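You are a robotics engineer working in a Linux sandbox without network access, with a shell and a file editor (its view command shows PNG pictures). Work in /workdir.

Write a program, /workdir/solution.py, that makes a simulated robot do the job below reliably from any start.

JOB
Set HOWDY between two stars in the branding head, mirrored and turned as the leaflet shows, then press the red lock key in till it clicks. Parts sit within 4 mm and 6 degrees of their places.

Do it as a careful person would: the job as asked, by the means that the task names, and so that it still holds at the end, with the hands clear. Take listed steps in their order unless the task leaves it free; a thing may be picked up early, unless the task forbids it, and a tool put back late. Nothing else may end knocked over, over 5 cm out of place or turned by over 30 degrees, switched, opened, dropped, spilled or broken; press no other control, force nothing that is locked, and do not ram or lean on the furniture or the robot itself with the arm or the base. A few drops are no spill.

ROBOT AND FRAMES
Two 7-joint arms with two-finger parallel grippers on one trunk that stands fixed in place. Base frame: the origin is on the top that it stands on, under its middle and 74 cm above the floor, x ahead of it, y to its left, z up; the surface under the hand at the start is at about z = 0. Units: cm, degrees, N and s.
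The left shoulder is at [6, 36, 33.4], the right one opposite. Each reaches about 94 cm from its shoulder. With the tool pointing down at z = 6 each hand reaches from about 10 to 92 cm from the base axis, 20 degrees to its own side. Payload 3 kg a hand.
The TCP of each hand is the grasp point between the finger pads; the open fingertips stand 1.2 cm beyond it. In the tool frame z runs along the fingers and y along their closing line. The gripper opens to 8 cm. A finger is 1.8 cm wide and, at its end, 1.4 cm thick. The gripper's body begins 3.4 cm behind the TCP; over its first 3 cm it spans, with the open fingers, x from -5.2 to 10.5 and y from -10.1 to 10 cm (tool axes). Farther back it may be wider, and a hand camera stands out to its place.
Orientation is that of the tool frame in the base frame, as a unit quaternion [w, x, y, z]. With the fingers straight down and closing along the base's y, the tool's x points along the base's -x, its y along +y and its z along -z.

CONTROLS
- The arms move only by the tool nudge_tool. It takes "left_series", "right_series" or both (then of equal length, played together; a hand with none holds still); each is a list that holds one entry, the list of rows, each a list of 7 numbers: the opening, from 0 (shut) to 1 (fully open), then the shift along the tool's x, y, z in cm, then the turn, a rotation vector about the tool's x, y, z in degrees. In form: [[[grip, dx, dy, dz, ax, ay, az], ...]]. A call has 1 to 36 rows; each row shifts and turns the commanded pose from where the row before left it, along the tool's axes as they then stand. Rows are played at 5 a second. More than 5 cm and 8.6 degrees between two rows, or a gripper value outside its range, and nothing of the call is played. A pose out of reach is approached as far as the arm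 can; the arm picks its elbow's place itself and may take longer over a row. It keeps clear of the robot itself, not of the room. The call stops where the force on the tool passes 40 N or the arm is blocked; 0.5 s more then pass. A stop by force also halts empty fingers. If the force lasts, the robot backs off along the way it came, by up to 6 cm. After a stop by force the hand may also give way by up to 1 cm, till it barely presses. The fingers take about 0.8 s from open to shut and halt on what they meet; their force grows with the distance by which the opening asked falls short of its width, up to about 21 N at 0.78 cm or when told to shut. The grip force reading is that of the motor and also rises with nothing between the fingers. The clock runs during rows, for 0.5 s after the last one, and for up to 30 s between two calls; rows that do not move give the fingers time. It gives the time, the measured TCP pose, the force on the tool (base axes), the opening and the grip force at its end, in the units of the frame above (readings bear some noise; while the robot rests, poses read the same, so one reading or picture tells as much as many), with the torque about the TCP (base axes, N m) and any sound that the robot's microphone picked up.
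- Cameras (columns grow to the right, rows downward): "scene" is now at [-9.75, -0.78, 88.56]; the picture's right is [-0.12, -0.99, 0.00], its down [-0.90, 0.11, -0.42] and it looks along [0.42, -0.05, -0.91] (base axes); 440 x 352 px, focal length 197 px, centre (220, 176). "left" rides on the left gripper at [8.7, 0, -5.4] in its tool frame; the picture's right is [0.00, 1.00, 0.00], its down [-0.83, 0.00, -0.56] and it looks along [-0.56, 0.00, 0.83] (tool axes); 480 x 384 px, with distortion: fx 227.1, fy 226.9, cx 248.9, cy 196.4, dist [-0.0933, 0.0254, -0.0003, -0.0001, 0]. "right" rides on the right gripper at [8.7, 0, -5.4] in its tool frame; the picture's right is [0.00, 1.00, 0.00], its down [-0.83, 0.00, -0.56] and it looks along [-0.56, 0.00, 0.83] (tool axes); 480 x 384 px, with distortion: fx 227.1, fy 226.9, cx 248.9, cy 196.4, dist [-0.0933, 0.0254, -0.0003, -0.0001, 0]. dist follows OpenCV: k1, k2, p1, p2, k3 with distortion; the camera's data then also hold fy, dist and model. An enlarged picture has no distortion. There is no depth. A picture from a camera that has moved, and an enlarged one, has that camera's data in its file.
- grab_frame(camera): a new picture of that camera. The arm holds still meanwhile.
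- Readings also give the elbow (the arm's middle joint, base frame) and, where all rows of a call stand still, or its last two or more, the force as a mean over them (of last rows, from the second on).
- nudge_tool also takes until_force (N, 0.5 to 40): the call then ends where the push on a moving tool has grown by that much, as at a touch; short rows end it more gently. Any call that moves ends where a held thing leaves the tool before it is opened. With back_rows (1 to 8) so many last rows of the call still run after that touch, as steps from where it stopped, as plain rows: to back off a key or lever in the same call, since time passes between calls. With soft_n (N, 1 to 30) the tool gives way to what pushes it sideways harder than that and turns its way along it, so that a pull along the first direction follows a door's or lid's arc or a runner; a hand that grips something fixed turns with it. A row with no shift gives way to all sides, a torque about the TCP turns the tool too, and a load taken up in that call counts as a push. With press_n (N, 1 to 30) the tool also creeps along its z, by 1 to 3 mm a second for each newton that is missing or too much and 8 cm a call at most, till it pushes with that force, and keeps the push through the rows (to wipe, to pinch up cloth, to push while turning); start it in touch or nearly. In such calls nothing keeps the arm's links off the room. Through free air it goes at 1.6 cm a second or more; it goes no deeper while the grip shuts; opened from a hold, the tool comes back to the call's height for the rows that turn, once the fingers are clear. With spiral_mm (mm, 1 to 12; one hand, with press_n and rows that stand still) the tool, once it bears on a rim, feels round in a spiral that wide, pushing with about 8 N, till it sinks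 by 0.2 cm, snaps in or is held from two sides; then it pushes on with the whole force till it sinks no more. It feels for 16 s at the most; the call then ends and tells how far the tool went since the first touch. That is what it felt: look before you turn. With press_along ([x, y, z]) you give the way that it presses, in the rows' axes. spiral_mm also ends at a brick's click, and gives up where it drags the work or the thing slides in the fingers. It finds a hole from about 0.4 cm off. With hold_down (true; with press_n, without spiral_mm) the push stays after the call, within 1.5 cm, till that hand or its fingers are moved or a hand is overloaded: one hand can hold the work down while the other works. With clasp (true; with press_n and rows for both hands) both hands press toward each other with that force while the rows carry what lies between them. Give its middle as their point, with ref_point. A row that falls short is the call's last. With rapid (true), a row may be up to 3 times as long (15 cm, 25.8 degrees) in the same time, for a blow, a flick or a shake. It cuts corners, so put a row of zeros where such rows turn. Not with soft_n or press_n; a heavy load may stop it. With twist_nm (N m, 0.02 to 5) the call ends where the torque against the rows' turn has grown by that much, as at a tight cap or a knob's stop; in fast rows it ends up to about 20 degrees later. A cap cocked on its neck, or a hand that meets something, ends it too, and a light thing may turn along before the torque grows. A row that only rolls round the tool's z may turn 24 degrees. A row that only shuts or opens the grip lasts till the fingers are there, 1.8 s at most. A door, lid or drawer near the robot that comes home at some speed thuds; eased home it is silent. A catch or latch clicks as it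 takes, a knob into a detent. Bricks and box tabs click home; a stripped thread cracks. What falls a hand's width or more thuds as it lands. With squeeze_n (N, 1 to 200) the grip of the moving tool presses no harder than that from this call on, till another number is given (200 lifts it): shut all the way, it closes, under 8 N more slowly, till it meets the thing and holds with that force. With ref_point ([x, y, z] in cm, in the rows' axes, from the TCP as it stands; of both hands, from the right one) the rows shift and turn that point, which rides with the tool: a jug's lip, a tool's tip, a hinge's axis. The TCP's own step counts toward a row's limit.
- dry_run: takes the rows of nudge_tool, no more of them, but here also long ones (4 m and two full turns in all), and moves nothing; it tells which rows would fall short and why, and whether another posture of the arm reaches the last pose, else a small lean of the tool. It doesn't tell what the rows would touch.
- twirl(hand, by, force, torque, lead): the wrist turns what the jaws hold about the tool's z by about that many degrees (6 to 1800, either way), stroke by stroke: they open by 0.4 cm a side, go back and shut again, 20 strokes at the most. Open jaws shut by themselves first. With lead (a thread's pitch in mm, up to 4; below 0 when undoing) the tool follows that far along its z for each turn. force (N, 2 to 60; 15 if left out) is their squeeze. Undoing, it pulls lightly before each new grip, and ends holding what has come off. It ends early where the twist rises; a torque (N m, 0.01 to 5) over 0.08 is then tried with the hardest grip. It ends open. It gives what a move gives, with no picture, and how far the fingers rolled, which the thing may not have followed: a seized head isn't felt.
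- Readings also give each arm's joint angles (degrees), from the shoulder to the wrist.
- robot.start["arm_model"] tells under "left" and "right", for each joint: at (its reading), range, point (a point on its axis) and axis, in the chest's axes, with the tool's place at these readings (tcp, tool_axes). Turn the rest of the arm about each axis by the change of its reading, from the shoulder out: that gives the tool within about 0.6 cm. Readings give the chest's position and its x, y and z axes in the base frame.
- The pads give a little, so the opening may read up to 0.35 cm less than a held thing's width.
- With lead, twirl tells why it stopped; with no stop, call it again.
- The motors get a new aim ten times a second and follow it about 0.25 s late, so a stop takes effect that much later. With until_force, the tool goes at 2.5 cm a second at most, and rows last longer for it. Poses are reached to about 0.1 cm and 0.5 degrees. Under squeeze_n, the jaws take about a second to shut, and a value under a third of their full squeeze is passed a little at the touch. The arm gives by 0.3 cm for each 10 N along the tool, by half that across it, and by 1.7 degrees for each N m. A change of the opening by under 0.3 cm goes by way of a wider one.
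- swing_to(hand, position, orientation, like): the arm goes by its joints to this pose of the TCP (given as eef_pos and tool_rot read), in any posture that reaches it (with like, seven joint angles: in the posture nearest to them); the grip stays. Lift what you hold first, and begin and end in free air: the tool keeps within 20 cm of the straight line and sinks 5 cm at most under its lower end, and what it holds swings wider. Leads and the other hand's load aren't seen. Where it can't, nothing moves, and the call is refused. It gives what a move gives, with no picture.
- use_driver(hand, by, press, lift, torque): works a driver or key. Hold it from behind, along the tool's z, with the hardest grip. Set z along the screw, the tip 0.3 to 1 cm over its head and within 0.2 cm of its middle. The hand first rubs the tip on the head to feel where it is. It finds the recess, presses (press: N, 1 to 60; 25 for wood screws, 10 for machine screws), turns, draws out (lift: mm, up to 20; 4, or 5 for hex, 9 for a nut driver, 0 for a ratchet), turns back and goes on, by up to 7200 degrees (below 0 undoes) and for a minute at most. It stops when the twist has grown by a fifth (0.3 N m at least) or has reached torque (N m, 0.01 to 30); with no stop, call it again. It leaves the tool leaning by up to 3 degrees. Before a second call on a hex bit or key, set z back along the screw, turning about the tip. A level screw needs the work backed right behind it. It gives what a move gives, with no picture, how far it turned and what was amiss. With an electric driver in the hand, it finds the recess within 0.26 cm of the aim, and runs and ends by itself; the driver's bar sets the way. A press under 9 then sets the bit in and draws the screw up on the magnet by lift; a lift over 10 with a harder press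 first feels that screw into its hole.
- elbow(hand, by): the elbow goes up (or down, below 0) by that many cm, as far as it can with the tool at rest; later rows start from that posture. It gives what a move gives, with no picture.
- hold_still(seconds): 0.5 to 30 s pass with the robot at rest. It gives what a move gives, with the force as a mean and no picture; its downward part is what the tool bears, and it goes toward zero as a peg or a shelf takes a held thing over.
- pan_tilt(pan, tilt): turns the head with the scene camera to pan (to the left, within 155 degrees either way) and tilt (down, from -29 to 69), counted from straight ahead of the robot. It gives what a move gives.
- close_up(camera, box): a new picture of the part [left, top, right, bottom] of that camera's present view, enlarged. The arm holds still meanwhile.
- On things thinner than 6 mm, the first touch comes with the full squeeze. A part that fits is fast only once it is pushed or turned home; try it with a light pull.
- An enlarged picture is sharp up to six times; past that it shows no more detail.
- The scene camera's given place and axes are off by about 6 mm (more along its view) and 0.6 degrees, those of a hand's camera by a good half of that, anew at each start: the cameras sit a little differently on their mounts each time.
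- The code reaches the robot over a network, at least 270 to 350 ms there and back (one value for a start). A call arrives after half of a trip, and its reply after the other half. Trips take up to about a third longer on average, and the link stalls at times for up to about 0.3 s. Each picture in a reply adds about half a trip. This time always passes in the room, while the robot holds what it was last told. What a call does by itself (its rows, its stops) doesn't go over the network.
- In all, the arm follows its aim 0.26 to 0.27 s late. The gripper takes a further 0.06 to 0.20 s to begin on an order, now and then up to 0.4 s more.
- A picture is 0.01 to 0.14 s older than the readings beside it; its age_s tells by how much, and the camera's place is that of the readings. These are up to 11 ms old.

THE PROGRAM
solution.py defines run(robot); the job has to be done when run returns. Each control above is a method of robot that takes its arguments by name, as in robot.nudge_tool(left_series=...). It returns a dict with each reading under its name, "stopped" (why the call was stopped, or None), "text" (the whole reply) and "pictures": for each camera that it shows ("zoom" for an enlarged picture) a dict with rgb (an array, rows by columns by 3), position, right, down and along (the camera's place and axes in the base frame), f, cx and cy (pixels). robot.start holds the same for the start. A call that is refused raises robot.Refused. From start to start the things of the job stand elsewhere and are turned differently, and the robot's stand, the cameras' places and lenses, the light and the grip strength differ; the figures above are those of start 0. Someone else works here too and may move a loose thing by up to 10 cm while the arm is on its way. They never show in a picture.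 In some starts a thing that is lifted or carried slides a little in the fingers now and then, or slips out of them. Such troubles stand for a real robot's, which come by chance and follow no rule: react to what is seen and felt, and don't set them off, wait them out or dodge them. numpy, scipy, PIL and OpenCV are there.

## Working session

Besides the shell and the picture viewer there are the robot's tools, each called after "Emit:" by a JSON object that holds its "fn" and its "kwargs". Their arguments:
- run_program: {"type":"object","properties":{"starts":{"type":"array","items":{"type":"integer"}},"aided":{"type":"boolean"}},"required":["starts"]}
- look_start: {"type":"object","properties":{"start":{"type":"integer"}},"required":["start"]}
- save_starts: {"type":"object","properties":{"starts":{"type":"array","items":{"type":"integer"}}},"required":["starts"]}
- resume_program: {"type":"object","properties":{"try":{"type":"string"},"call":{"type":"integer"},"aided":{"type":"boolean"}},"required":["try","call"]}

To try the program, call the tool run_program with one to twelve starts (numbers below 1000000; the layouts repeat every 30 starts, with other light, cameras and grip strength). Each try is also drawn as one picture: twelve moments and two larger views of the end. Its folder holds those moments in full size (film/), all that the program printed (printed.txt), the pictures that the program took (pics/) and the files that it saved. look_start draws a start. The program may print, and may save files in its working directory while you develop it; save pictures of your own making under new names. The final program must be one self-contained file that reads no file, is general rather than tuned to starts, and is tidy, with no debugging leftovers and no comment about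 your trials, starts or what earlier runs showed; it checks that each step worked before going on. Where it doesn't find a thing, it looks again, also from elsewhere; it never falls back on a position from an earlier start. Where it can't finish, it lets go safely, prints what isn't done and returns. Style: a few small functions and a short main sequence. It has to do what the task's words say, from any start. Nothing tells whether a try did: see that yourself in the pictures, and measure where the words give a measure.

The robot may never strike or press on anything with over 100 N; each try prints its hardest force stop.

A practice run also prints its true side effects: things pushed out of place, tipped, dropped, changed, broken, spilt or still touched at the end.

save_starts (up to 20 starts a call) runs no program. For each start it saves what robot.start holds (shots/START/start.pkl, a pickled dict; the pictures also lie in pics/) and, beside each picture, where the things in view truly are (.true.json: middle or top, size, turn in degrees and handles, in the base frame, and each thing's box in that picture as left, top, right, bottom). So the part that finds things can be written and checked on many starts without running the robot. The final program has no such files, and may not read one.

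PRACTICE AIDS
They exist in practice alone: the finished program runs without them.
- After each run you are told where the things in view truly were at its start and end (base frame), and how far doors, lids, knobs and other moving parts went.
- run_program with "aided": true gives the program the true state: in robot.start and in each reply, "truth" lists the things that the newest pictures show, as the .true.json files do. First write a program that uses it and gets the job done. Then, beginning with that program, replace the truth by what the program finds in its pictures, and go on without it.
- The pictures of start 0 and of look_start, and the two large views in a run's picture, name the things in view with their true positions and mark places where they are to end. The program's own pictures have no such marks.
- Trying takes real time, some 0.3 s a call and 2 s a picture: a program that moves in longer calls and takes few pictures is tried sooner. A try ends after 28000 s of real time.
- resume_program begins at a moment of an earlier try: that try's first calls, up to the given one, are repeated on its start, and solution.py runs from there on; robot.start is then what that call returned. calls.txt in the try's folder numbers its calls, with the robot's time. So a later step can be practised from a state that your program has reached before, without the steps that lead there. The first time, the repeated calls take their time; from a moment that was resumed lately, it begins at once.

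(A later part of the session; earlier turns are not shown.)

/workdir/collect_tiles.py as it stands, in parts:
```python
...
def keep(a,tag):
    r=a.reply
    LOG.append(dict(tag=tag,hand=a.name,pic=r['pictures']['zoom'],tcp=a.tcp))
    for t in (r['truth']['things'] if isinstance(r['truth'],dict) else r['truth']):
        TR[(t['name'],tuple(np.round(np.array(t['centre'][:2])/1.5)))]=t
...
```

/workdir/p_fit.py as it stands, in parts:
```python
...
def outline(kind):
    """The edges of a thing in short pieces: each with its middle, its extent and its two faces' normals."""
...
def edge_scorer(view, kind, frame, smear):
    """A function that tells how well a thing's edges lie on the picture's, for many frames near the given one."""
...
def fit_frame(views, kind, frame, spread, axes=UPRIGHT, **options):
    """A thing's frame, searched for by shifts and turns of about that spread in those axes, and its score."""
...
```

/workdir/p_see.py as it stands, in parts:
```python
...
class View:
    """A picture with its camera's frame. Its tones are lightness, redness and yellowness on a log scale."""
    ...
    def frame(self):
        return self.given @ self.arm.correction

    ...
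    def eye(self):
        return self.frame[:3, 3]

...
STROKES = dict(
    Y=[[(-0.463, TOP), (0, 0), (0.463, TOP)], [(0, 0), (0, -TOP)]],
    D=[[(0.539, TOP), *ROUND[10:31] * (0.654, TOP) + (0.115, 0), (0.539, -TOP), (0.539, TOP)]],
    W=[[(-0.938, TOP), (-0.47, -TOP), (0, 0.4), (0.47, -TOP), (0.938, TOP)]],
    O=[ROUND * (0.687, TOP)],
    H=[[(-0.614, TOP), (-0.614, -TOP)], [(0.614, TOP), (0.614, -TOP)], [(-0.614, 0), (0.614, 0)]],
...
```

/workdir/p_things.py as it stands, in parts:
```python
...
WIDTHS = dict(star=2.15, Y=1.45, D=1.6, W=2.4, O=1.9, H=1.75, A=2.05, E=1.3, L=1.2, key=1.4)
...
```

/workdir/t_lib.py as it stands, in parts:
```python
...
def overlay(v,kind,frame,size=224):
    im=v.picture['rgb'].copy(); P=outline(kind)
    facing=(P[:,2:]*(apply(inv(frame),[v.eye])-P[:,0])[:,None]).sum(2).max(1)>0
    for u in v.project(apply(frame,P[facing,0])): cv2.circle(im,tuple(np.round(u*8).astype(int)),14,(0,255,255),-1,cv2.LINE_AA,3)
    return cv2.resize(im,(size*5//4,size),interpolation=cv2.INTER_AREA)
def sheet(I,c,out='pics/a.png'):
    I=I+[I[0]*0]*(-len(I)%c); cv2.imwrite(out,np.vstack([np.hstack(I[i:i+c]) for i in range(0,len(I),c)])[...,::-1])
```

```bash
cd /workdir; cat runs/016_start0/log.txt | cut -c1-190 | head -120
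```

```text
   83 cal [ 0.04 -0.09 -0.43 -0.21 -0.27 -0.02  0.23  0.03  0.11] [0.85 0.82 0.85 0.82 0.86]
  122 cal [ 0.29 -0.21 -0.59  0.44  0.16  0.02  0.1  -0.   -0.03] [0.83 0.84 0.86 0.84 0.85]
  142    best_fit 2 72 key s 0.92 [ 22.41 -13.21   1.7 ] [0. 0. 1.] 66 #4
  142    best_fit 2 1 key s 0.92 [ 22.41 -13.21   1.7 ] [0. 0. 1.] 66 #5
  142 parts [('O', 46.4, -20.2, 1), ('star', 21.1, 1.2, 1), ('L', 29.2, 20.2, 1), ('star', 18.9, 20.7, 1), ('A', 37.4, 23.9, 1), ('D', 25.9, 1.2, 1), ('Y', 48.1, -14.5, 1), ('H', 24.8, 13.5,
  152    best_fit 2 9 Y s 0.54 [21.29  1.3   1.  ] [-0.  1.  0.] 156 #6
  152    best_fit 2 1 Y s 0.54 [21.29  1.3   1.  ] [-0.  1.  0.] 157 #6
  171    best_fit 3 9 star s 0.89 [21.01  1.33  1.15] [0. 0. 1.] -24 #7
  171    best_fit 3 5 star s 0.89 [21.01  1.33  1.15] [0. 0. 1.] -24 #7
  171 PLAN star left cost 1.6 last True [32.02  4.34  2.75] lean -0 grip [-0.    0.    1.33] [ 67.  -1.  -0. 160.   0.  21.  43.]
  193    relocate star s 1.13 [ 0.06 -0.03  0.  ] [0.  0.  0.3] #8
  197    relocate star s 1.11 [0.06 0.02 0.  ] [0.  0.  0.1] #9
  204      grip 1.98
  209    follow_head head s 0.56 [ 0.04 -0.09  0.  ] [ 0.   0.  -0.5] #10
  209    in_hand star s 1.05 [0.1  0.01 0.05] [ 0.  -1.1  0. ] #11
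  216    in_hand star s 1.01 [0.05 0.01 0.01] [-0.   0.6 -0. ] #12
  222      move left {'until_force': 8} step 0.2 left [-0.05  0.07  0.  ] F [ 0.3  0.9 -1.5] None 
  224      move left {'until_force': 2.5} step 0.06 left [-0.01  0.48  0.02] F [-0.1 -0.9  0.1] stopped in row 6 (left hand): the force  
  228    is_seated star s 1.07 [-0.15  0.07  0.35] [0.  0.  0.4] #13
  228 SETBACK the star does not sit in its slot
  290    follow_head head s 0.81 [-0.02  0.01  0.  ] [0.  0.  0.1] #14
  290    is_seated star s 0.69 [ 0.05 -0.02  0.09] [ 0.   0.  -0.2] #15
  290    is_seated Y s 0.22 [ 0.01 -0.1  -0.03] [ 0.   0.  -0.6] #16
  328    best_fit 2 72 key s 0.74 [ 22.48 -13.15   1.7 ] [0. 0. 1.] 66 #17
  328    best_fit 2 1 key s 0.74 [ 22.48 -13.15   1.7 ] [0. 0. 1.] 66 #18
  328 parts [('L', 29.2, 20.2, 1), ('H', 24.7, 13.8, 1), ('O', 46.4, -20.3, 1), ('D', 25.9, 1.2, 1), ('Y', 48.0, -14.7, 1), ('star', 19.1, 20.8, 1), ('A', 37.4, 23.9, 1), ('E', 35.3, 13.9, 1
  337    best_fit 2 9 Y s 0.99 [ 48.08 -14.81   1.15] [0. 0. 1.] 34 #19
  337    best_fit 2 1 Y s 0.99 [ 48.08 -14.81   1.15] [0. 0. 1.] 34 #19
  337 PLAN Y left cost 1.7 last True [32.01  2.64  2.75] lean -0 grip [0.4  0.   1.33] [ 50.  35.  -0. 102.   0.  43.  84.]
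  347    relocate Y s 1.05 [0.03 0.03 0.  ] [0.  0.  0.4] #20
  353    relocate Y s 1.03 [0.05 0.04 0.  ] [ 0.   0.  -0.2] #21
  359      grip 1.95
  367    follow_head head s 0.64 [ 0.15 -0.03  0.  ] [ 0.   0.  -0.3] #22
  367    in_hand Y s 1.02 [ 0.21  0.01 -0.01] [ 0.  -1.9 -0. ] #23
  377    in_hand Y s 0.77 [ 0.13  0.02 -0.1 ] [-0.   1.5  0. ] #24
  382      move left {'until_force': 8} step 0.2 left [-0.02  0.02  0.03] F [-0.1 -0.6  0.2] None 
  383      move left {'until_force': 2.5} step 0.06 left [-0.01  0.61 -0.03] F [-0.3 -0.8 -0.4] stopped in row 4 (left hand): the force  
  387    is_seated Y s 0.97 [-0.07  0.03  0.25] [0.  0.  0.3] #25
  397    best_fit 2 9 D s 0.91 [25.8   1.11  1.15] [0. 0. 1.] -135 #26
  397    best_fit 2 1 D s 0.91 [25.8   1.11  1.15] [0. 0. 1.] -135 #26
  397 PLAN D left cost 1.1 last True [31.99  0.97  2.75] lean -0 grip [0.4  0.   1.33] [ 61.   2.   0. 156.   0.  22. -74.]
  404    relocate D s 1.05 [0.02 0.04 0.  ] [ 0.   0.  -0.1] #27
  408    relocate D s 0.97 [0.02 0.02 0.  ] [0.  0.  0.1] #28
  414      grip 1.96
  418    follow_head head s 0.68 [-0.02  0.    0.  ] [0.  0.  0.1] #29
  418    in_hand D s 0.86 [ 0.1  -0.01 -0.04] [ 0.  -1.7  0. ] #30
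  426    in_hand D s 0.75 [ 0.15  0.   -0.02] [ 0.  -1.7 -0. ] #31
  432      move left {'until_force': 8} step 0.2 left [-0.02 -0.    0.03] F [ 0.  -0.4 -1.3] None 
  434      move left {'until_force': 2.5} step 0.06 left [0.   0.69 0.  ] F [-0.5 -1.8 -0.5] stopped in row 3 (left hand): the force  
  438    is_seated D s 1.07 [-0.06  0.02  0.23] [0.  0.  0.9] #32
  444    best_fit 2 9 W s 1.03 [ 37.47 -21.04   1.95] [0. 0. 1.] -34 #33
  444    best_fit 2 1 W s 1.03 [ 37.47 -21.04   1.95] [0. 0. 1.] -34 #33
  444 PLAN W left cost 1.5 last True [31.99 -1.01  2.75] lean -0 grip [-0.    0.    1.33] [ 61.  33.  -0. 104.   0.  43.  28.]
  451    relocate W s 1.09 [-0.01  0.01  0.  ] [0.  0.  0.1] #34
  456    relocate W s 1.07 [0.05 0.02 0.  ] [ 0.   0.  -0.1] #35
  462      grip 1.97
  467    follow_head head s 0.71 [ 0.05 -0.02  0.  ] [0.  0.  0.1] #36
  467    in_hand W s 0.99 [ 0.15  0.02 -0.04] [ 0.  -0.1  0. ] #37
  474    in_hand W s 0.84 [ 0.07 -0.01 -0.06] [ 0.  -0.2  0. ] #38
  479      move left {'until_force': 8} step 0.2 left [-0.02  0.07  0.03] F [ 0.5  0.1 -0.7] None 
  481      move left {'until_force': 2.5} step 0.06 left [0.04 0.44 0.02] F [ 0.6 -1.2 -0.4] stopped in row 7 (left hand): the force  
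  485    is_seated W s 0.99 [-0.06 -0.    0.11] [0. 0. 0.] #39
  492    best_fit 2 9 O s 1.03 [ 46.47 -20.39   1.15] [0. 0. 1.] 174 #40
  492    best_fit 2 2 O s 1.03 [ 46.47 -20.39   1.15] [0. 0. 1.] 174 #40
  492 PLAN O left cost 1.7 last True [31.97 -3.21  2.75] lean 12 grip [ 0.66 -0.    1.49] [  62.   37.   -6.  101.  -10.   35. -122.]
  503    relocate O s 1.10 [ 0.07 -0.    0.  ] [0.  0.  0.3] #41
  507    relocate O s 1.05 [0.02 0.01 0.  ] [ 0.   0.  -0.2] #42
  513      grip 1.96
  519    follow_head head s 0.71 [-0.16  0.01  0.  ] [0. 0. 0.] #43
  519    in_hand O s 0.95 [0.18 0.02 0.08] [-0.  -1.7  0. ] #44
  529    in_hand O s 0.82 [ 0.01 -0.01 -0.04] [0.  1.3 0. ] #45
  537      move left {'until_force': 8} step 0.2 left [-0.01  0.03 -0.04] F [ 0.1 -0.3 -0.1] None 
  539      move left {'until_force': 2.5} step 0.06 left [-0.01  0.54 -0.07] F [ 0.5 -0.9  0. ] stopped in row 8 (left hand): the force  
  543    is_seated O s 1.07 [0.05 0.05 0.28] [0.  0.  0.5] #46
  553    best_fit 2 9 H s 0.78 [24.75 13.66  1.95] [0. 0. 1.] 22 #47
  553    best_fit 2 1 H s 0.78 [24.75 13.66  1.95] [0. 0. 1.] 22 #47
  553 PLAN H right cost 1.9 last True [31.98 -4.88  2.75] lean 12 grip [-0.14  0.    1.49] [ 62.  19.   6. 125.   9.  45.  38.]
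  572    relocate H s 1.08 [0.12 0.05 0.  ] [ 0.   0.  -0.3] #48
  578    relocate H s 1.03 [ 0.06 -0.01  0.  ] [0.  0.  0.1] #49
  584      grip 1.94
  589    follow_head head s 0.58 [-0.    0.01  0.  ] [0.  0.  0.3] #50
  589    in_hand H s 1.00 [0.01 0.   0.08] [ 0.  -2.3  0. ] #51
  598    in_hand H s 0.93 [ 0.05  0.   -0.1 ] [0.  0.6 0. ] #52
  604      move right {'until_force': 8} step 0.2 left [-0.02  0.06  0.01] F [ 0.2  0.  -0.4] None 
  608      move right {'until_force': 2.5} step 0.06 left [0.03 0.21 0.09] F [-0.6 -0.2 -0.3] stopped in row 12 (right hand): the forc 
  612    is_seated H s 1.13 [-0.08  0.01  0.16] [0.  0.  0.2] #53
  618    best_fit 2 9 star s 1.04 [18.9  20.77  1.15] [0. 0. 1.] -105 #54
  618    best_fit 2 5 star s 1.04 [18.9  20.77  1.15] [0. 0. 1.] -105 #54
  618 PLAN star right cost 1.8 last True [32.02 -6.83  2.75] lean -0 grip [ 0.4  -0.    1.33] [ 45.  28.  32. 120. -24.  38.  18.]
  628    relocate star s 1.10 [-0.02  0.01  0.  ] [0. 0. 0.] #55
  632    relocate star s 0.01 [ 0.01 -0.02  0.  ] [0.  0.  0.1] #56
  632 SETBACK the star is not where it was
  696    follow_head head s 0.73 [-0.04  0.04  0.  ] [0.  0.  0.1] #57
  696    is_seated star s 0.63 [-0.02  0.02  0.02] [0.  0.  0.4] #58
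  696    is_seated Y s 0.57 [-0.02 -0.01 -0.01] [0.  0.  0.4] #59
  696    is_seated D s 0.65 [-0.01 -0.   -0.  ] [ 0.   0.  -0.2] #60
  696    is_seated W s 0.62 [ 0.01 -0.01 -0.  ] [0.  0.  0.2] #61
  696    is_seated O s 0.67 [ 0.01  0.03 -0.03] [0. 0. 1.] #62
  696    is_seated H s 0.75 [ 0.11 -0.02  0.01] [0.  0.  0.3] #63
  696    is_seated star s 0.15 [ 0.12 -0.1  -0.2 ] [0.  0.  0.5] #64
  734    best_fit 2 72 key s 0.81 [ 22.47 -13.15   1.7 ] [0. 0. 1.] 66 #65
  734    best_fit 2 1 key s 0.81 [ 22.47 -13.15   1.7 ] [0. 0. 1.] 66 #66
  734 parts [('L', 29.3, 20.2, 1), ('A', 37.4, 24.0, 1), ('star', 11.6, 16.6, 1), ('E', 35.4, 13.6, 1), ('key', 22.5, -13.2, 1)] seated 6 head [32.04 -1.96] -89.9
  760    best_fit 2 9 star s 0.80 [11.37 16.89  1.15] [0. 0. 1.] -104 #67
  760    best_fit 2 5 star s 0.80 [11.37 16.89  1.15] [0. 0. 1.] -104 #67
  760 PLAN star right cost 2.3 last False [ 41.   -47.96   1.15] lean 38 grip [-0.    0.76  1.17] [ 12.  44.  62. 131.  -0.  32.  81.]
  774    relocate star s 1.16 [-0.07  0.13  0.  ] [ 0.   0.  -0.3] #68
  781    relocate star s 1.17 [0.02 0.01 0.  ] [ 0.  0. -0.] #69
  787      grip 2.14
  802      move right {'until_force': 2.5} step 0.2 left [-0.06 -0.1  -0.57] F [-0.8 -0.3  0.2] stopped in row 15 (right hand): the forc 
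  817    best_fit 2 9 star s 1.02 [ 40.95 -47.89   1.15] [0. 0. 1.] -90 #70
  817    best_fit 2 5 star s 1.02 [ 40.95 -47.89   1.15] [0. 0. 1.] -90 #70
  817 PLAN star right cost 2.4 last True [32.05 -6.79  2.75] lean -0 grip [0.4  0.   1.33] [ -19.   -2.   -0.  162.   -0.   20. -110.]
  826    relocate star s 1.14 [0.01 0.03 0.  ] [ 0.   0.  -0.1] #71
  830    relocate star s 1.13 [-0.05  0.02  0.  ] [ 0.   0.  -0.1] #72
  836      grip 1.96
  843    follow_head head s 0.73 [ 0.01 -0.01  0.  ] [0.  0.  0.1] #73
  843    in_hand star s 1.06 [-0.09  0.07  0.09] [-0.  1.  0.] #74
  849    in_hand star s 1.03 [ 0.01 -0.06  0.01] [ 0.  -0.2  0. ] #75
  854      move right {'until_force': 8} step 0.2 left [-0.    0.01 -0.01] F [-3.7  0.1  0.2] None 
```

View /workdir/runs/016_start0/film.png

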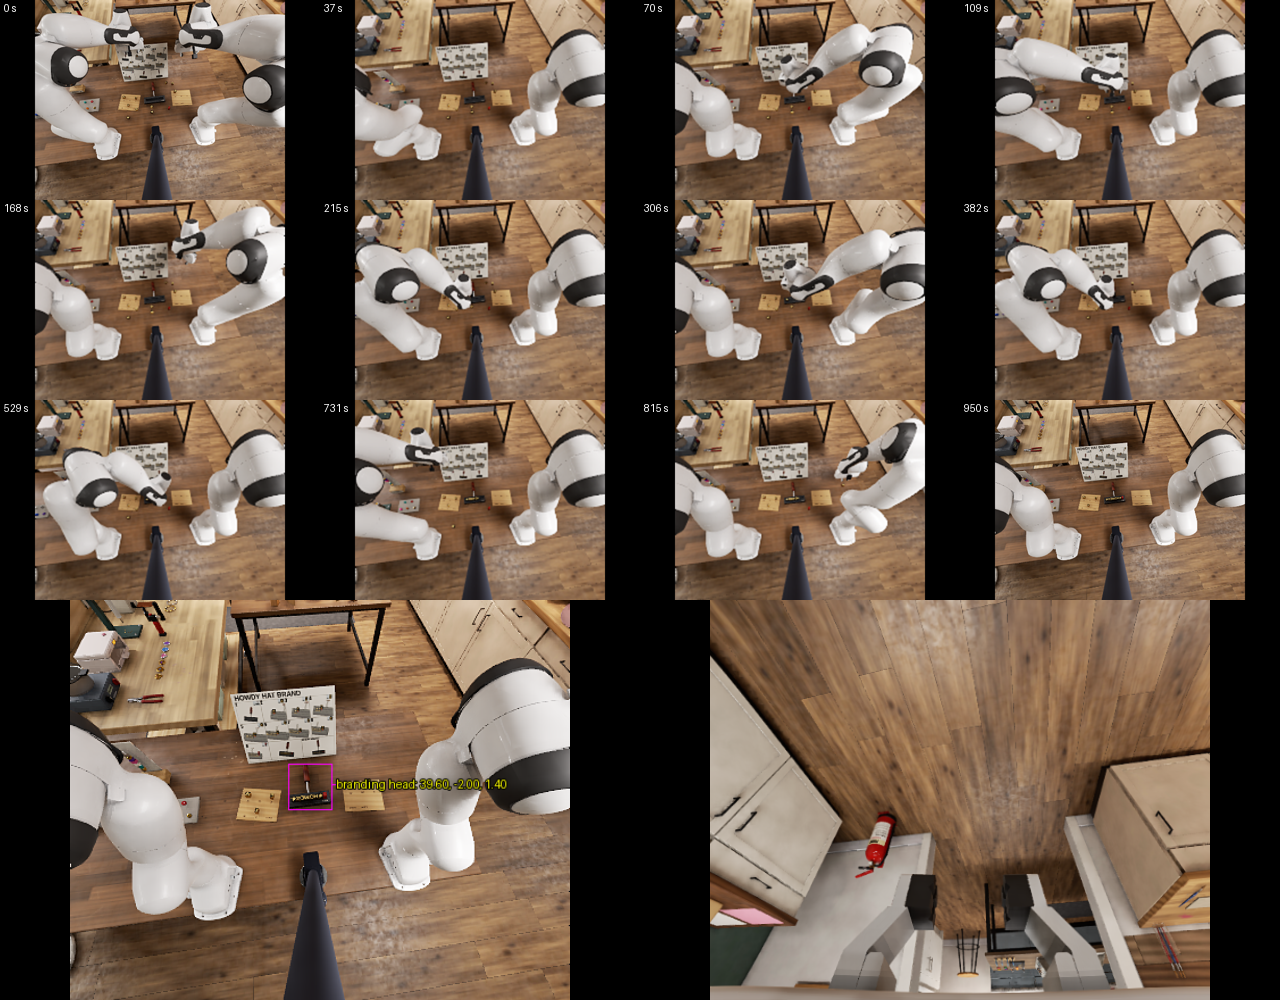

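View /workdir/runs/016_start0/sheet0.jpg

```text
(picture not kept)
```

```bash
cd /workdir && tail -n +121 runs/016_start0/log.txt | cut -c1-170; awk '{print $2,$3,$4}' runs/016_start0/calls.txt | head -5; grep -o 'swing_to\|nudge_tool\|close_up' runs/016_start0/calls.txt | sort | uniq -c; du -sh runs/016_start0
```

```text
  857      move right {'until_force': 2.5} step 0.06 left [ 0.02  0.28 -0.01] F [ 0.1 -0.7 -0.3] stopped in row 11 (right hand): the forc 
  861    is_seated star s 1.10 [ 0.25 -0.01  0.09] [0.  0.  0.3] #76
  884    best_fit 2 73 key s 0.79 [ 22.47 -13.15   1.7 ] [0. 0. 1.] 66 #77
  884    best_fit 2 1 key s 0.79 [ 22.47 -13.15   1.7 ] [0. 0. 1.] 66 #78
  884 PLAN key left cost 1.8 last True [32.05 -8.57  3.3 ] lean 12 grip [-0.26 -0.    2.04] [ 37.  22.  37. 125. -28.  49. -20.]
  893    relocate key s 1.10 [-0.08  0.    0.  ] [ 0.   0.  -0.1] #79
  897    relocate key s 1.13 [ 0.01 -0.03  0.  ] [0.  0.  0.1] #80
  903      grip 1.98
  908    follow_head head s 0.81 [ 0.1  -0.03  0.  ] [ 0.   0.  -0.2] #81
  908    in_hand key s 0.98 [-0.06 -0.   -0.08] [ 0. -1.  0.] #82
  914    in_hand key s 0.93 [-0.03  0.02  0.03] [-0.   0.2 -0. ] #83
  919      move left {'until_force': 8} step 0.2 left [-0.03  0.06 -0.01] F [-0.6 -3.7 -0.6] None 
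  923    is_seated key s 0.91 [-0.23  0.01  0.19] [ 0.  0. -0.] #84
  927      grip 0.03
  927    follow_head head s 0.76 [ 0.04 -0.02  0.  ] [ 0.   0.  -0.1] #85
  939 HEARD nudge_tool snap
  939      move left {'until_force': 8} step 0.1 left [-0.02 -0.08 -1.53] F [ 0.4 -0.4  0.6] stopped in row 11 (left hand): the force snap
2.7 s nudge_tool
4.5 s nudge_tool
7.2 s swing_to
9.8 s swing_to
12.5 s swing_to
    130 close_up
    154 nudge_tool
    169 swing_to
101M	runs/016_start0
```

```bash
cd /workdir && cat > /tmp/a.py <<'E'
import sys; sys.path.insert(0,'/workdir')
from t_lib import *
K=pickle.load(open(sys.argv[1]+'/keep.pkl','rb'))
seen=set()
for k in K:
    if k[0]=='best_fit' and k[3][2]>.6:
        kind,F,s=k[3]
        for pic,c in k[1]:
            key=tuple(pic['position'])
            if key in seen: continue
            seen.add(key); v=View(pic,NS(correction=c)); G,s=fit_frame([v],kind,F,(.2,.2,0,0,0,2))
            d=G[:3,3]-F[:3,3]
            print(kind,'L' if c[0,3]<.15 else 'R','age',pic.get('age_s'),'eye',v.eye.round(),'d',d[:2],'cam',(d@v.frame[:3,:3])[:2],'%.2f'%s,G[:2,3])
E
python3 /tmp/a.py runs/016_start0; sed -n 60,66p runs/016_start0/calls.txt | cut -c1-250
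```

```text
key R age 0.119 eye [ 29. -25.  17.] d [-0.01  0.04] cam [-0.01  0.03] 0.93 [ 22.4  -13.17]
key R age 0.119 eye [ 36. -13.  17.] d [-0.01 -0.02] cam [0.02 0.01] 0.98 [ 22.4  -13.23]
star R age 0.118 eye [ 27. -11.  17.] d [-0.    0.02] cam [-0.01  0.01] 1.00 [21.01  1.35]
star R age 0.114 eye [35.  1. 17.] d [-0.02 -0.05] cam [0.05 0.02] 1.04 [20.99  1.28]
star L age 0.135 eye [28. 13. 17.] d [0.04 0.09] cam [-0.01 -0.07] 1.07 [21.05  1.42]
key L age 0.13 eye [32.  3. 23.] d [0.02 0.07] cam [-0.02 -0.05] 0.89 [ 22.5  -13.08]
key R age 0.136 eye [17. -1. 17.] d [ 0.03 -0.1 ] cam [-0.03  0.08] 0.99 [ 22.51 -13.24]
Y R age 0.107 eye [37. -8. 17.] d [-0.01  0.01] cam [ 0.01 -0.01] 1.00 [ 48.07 -14.8 ]
Y R age 0.115 eye [48. -1. 17.] d [ 0.   -0.01] cam [0.   0.01] 1.00 [ 48.08 -14.82]
D R age 0.127 eye [ 32. -11.  17.] d [0.   0.05] cam [-0.02  0.03] 1.01 [25.8   1.15]
D R age 0.129 eye [39.  1. 17.] d [-0.03 -0.03] cam [0.03 0.03] 0.98 [25.76  1.08]
W R age 0.118 eye [31. -9. 17.] d [ 0.03 -0.01] cam [0.02 0.02] 1.05 [ 37.5  -21.06]
W R age 0.127 eye [ 45. -10.  17.] d [-0.03 -0.01] cam [-0.02  0.02] 1.11 [ 37.45 -21.06]
O R age 0.134 eye [40. -9. 17.] d [ 0.   -0.03] cam [-0.01  0.02] 1.00 [ 46.47 -20.42]
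O R age 0.118 eye [ 33. -20.  17.] d [-0.    0.01] cam [ 0.01 -0.  ] 1.08 [ 46.47 -20.38]
H R age 0.129 eye [34. -3. 23.] d [-0.01  0.05] cam [-0.02  0.03] 0.86 [24.74 13.71]
H R age 0.129 eye [43. 13. 23.] d [-0.02 -0.03] cam [0.03 0.02] 0.83 [24.73 13.63]
star L age 0.128 eye [31. 14. 17.] d [-0.01  0.01] cam [-0.    0.01] 1.04 [18.89 20.78]
star L age 0.134 eye [31. 27. 17.] d [ 0.   -0.01] cam [0.01 0.  ] 1.05 [18.9  20.76]
key L age 0.123 eye [32.  3. 23.] d [0.   0.05] cam [-0.02 -0.04] 0.89 [ 22.48 -13.1 ]
key R age 0.122 eye [17. -1. 17.] d [ 0.03 -0.08] cam [-0.01  0.06] 0.98 [ 22.5  -13.23]
star R age 0.127 eye [24. -7. 32.] d [-0.02 -0.  ] cam [0.02 0.  ] 0.76 [11.35 16.88]
star L age 0.122 eye [30. 16. 23.] d [0.03 0.01] cam [-0.01 -0.02] 0.86 [11.39 16.89]
star L age 0.129 eye [ 53. -55.  17.] d [0.01 0.02] cam [-0.02  0.  ] 1.08 [ 40.96 -47.87]
star L age 0.123 eye [ 53. -41.  17.] d [-0.03 -0.03] cam [0.01 0.03] 1.05 [ 40.93 -47.92]
key L age 0.115 eye [32.  3. 23.] d [0.01 0.05] cam [-0.02 -0.04] 0.89 [ 22.48 -13.1 ]
key R age 0.139 eye [16. -1. 17.] d [ 0.03 -0.08] cam [-0.01  0.06] 0.99 [ 22.5  -13.23]
60 109.2 s close_up
61 111.6 s swing_to
62 112.1 s close_up
63 115.4 s swing_to
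64 118.6 s swing_to
65 121.7 s swing_to
66 122.0 s close_up
```

```bash
cd /workdir && cat > /tmp/a.py <<'E'
import sys; sys.path.insert(0,'/workdir')
import t_lib as L
from t_lib import *
K=pickle.load(open('runs/016_start0/keep.pkl','rb'))
data=[(k[0],k[2],View(k[1][0][0],NS(correction=k[1][0][1])),k[6][0],k[6][0]) for k in K if k[0] in('relocate','in_hand') and k[2]!='key' and k[6][1]>.6]
base={k:L.outline(k) for k in STROKES}
def model(kind,p):
    M=base[kind].copy(); g=M[:,0,2]>1.1; top=(np.abs(M[:,0,2]-1)<1e-3); bot=np.abs(M[:,0,2]+1.15)<1e-3
    M[g,0,2]=p[0]; M[top,0,2]=p[1]; M[bot,0,2]=p[2]
    M[~g,0,0]*=1+p[3]/(WIDTHS[kind]/2); M[~g,0,1]*=1+p[4]
    n=np.cross(M[g,1],(0,0,1)); M[g,0]+=p[5]*n/norm(n,axis=1,keepdims=True); M[g,0,:2]*=1+p[6]
    return M
p=np.array([1.15,1,-1.15,0,0,0,0])
for it,sm in enumerate((.05,.03,.02,.02)):
    def cost(p):
        Ms={k:model(k,p) for k in STROKES}; L.outline=Ms.get
        return -np.mean([edge_scorer(v,kind,G,sm)(G[None])[0] for w,kind,v,G,G0 in data])
    for rep in range(2):
      for i in range(len(p)):
        c=[(cost(p+np.eye(len(p))[i]*d),d) for d in (-.06,-.03,-.01,0,.01,.03,.06)]; p[i]+=min(c)[1]
    print(p.round(3),cost(p))
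    data=[(w,kind,v,fit_frame([v],kind,G,(.05,.05,0 if w=='relocate' else .05,0,0,.5),smears=(.04,.02))[0],G0) for w,kind,v,G,G0 in data]
for w in('relocate','in_hand'): print(w,np.mean([(G[:3,3]-G0[:3,3])@v.frame[:3,:3] for ww,kind,v,G,G0 in data if ww==w],0))
sheet([overlay(v,kind,G,384) for w,kind,v,G,G0 in data if w=='in_hand'][2:8],3)
E
python3 /tmp/a.py
```

```text
[ 1.13  1.   -1.12  0.    0.01  0.03  0.01] -1.2699866310402084
[ 1.14  1.   -1.13  0.    0.01  0.02  0.01] -1.042654293278675
[ 1.15  1.   -1.13  0.    0.01  0.01  0.01] -0.9333676216971377
[ 1.15  1.01 -1.14 -0.01  0.01  0.01  0.01] -0.9377107468070119
relocate [0. 0. 0.]
in_hand [ 0.01 -0.03 -0.06]
```

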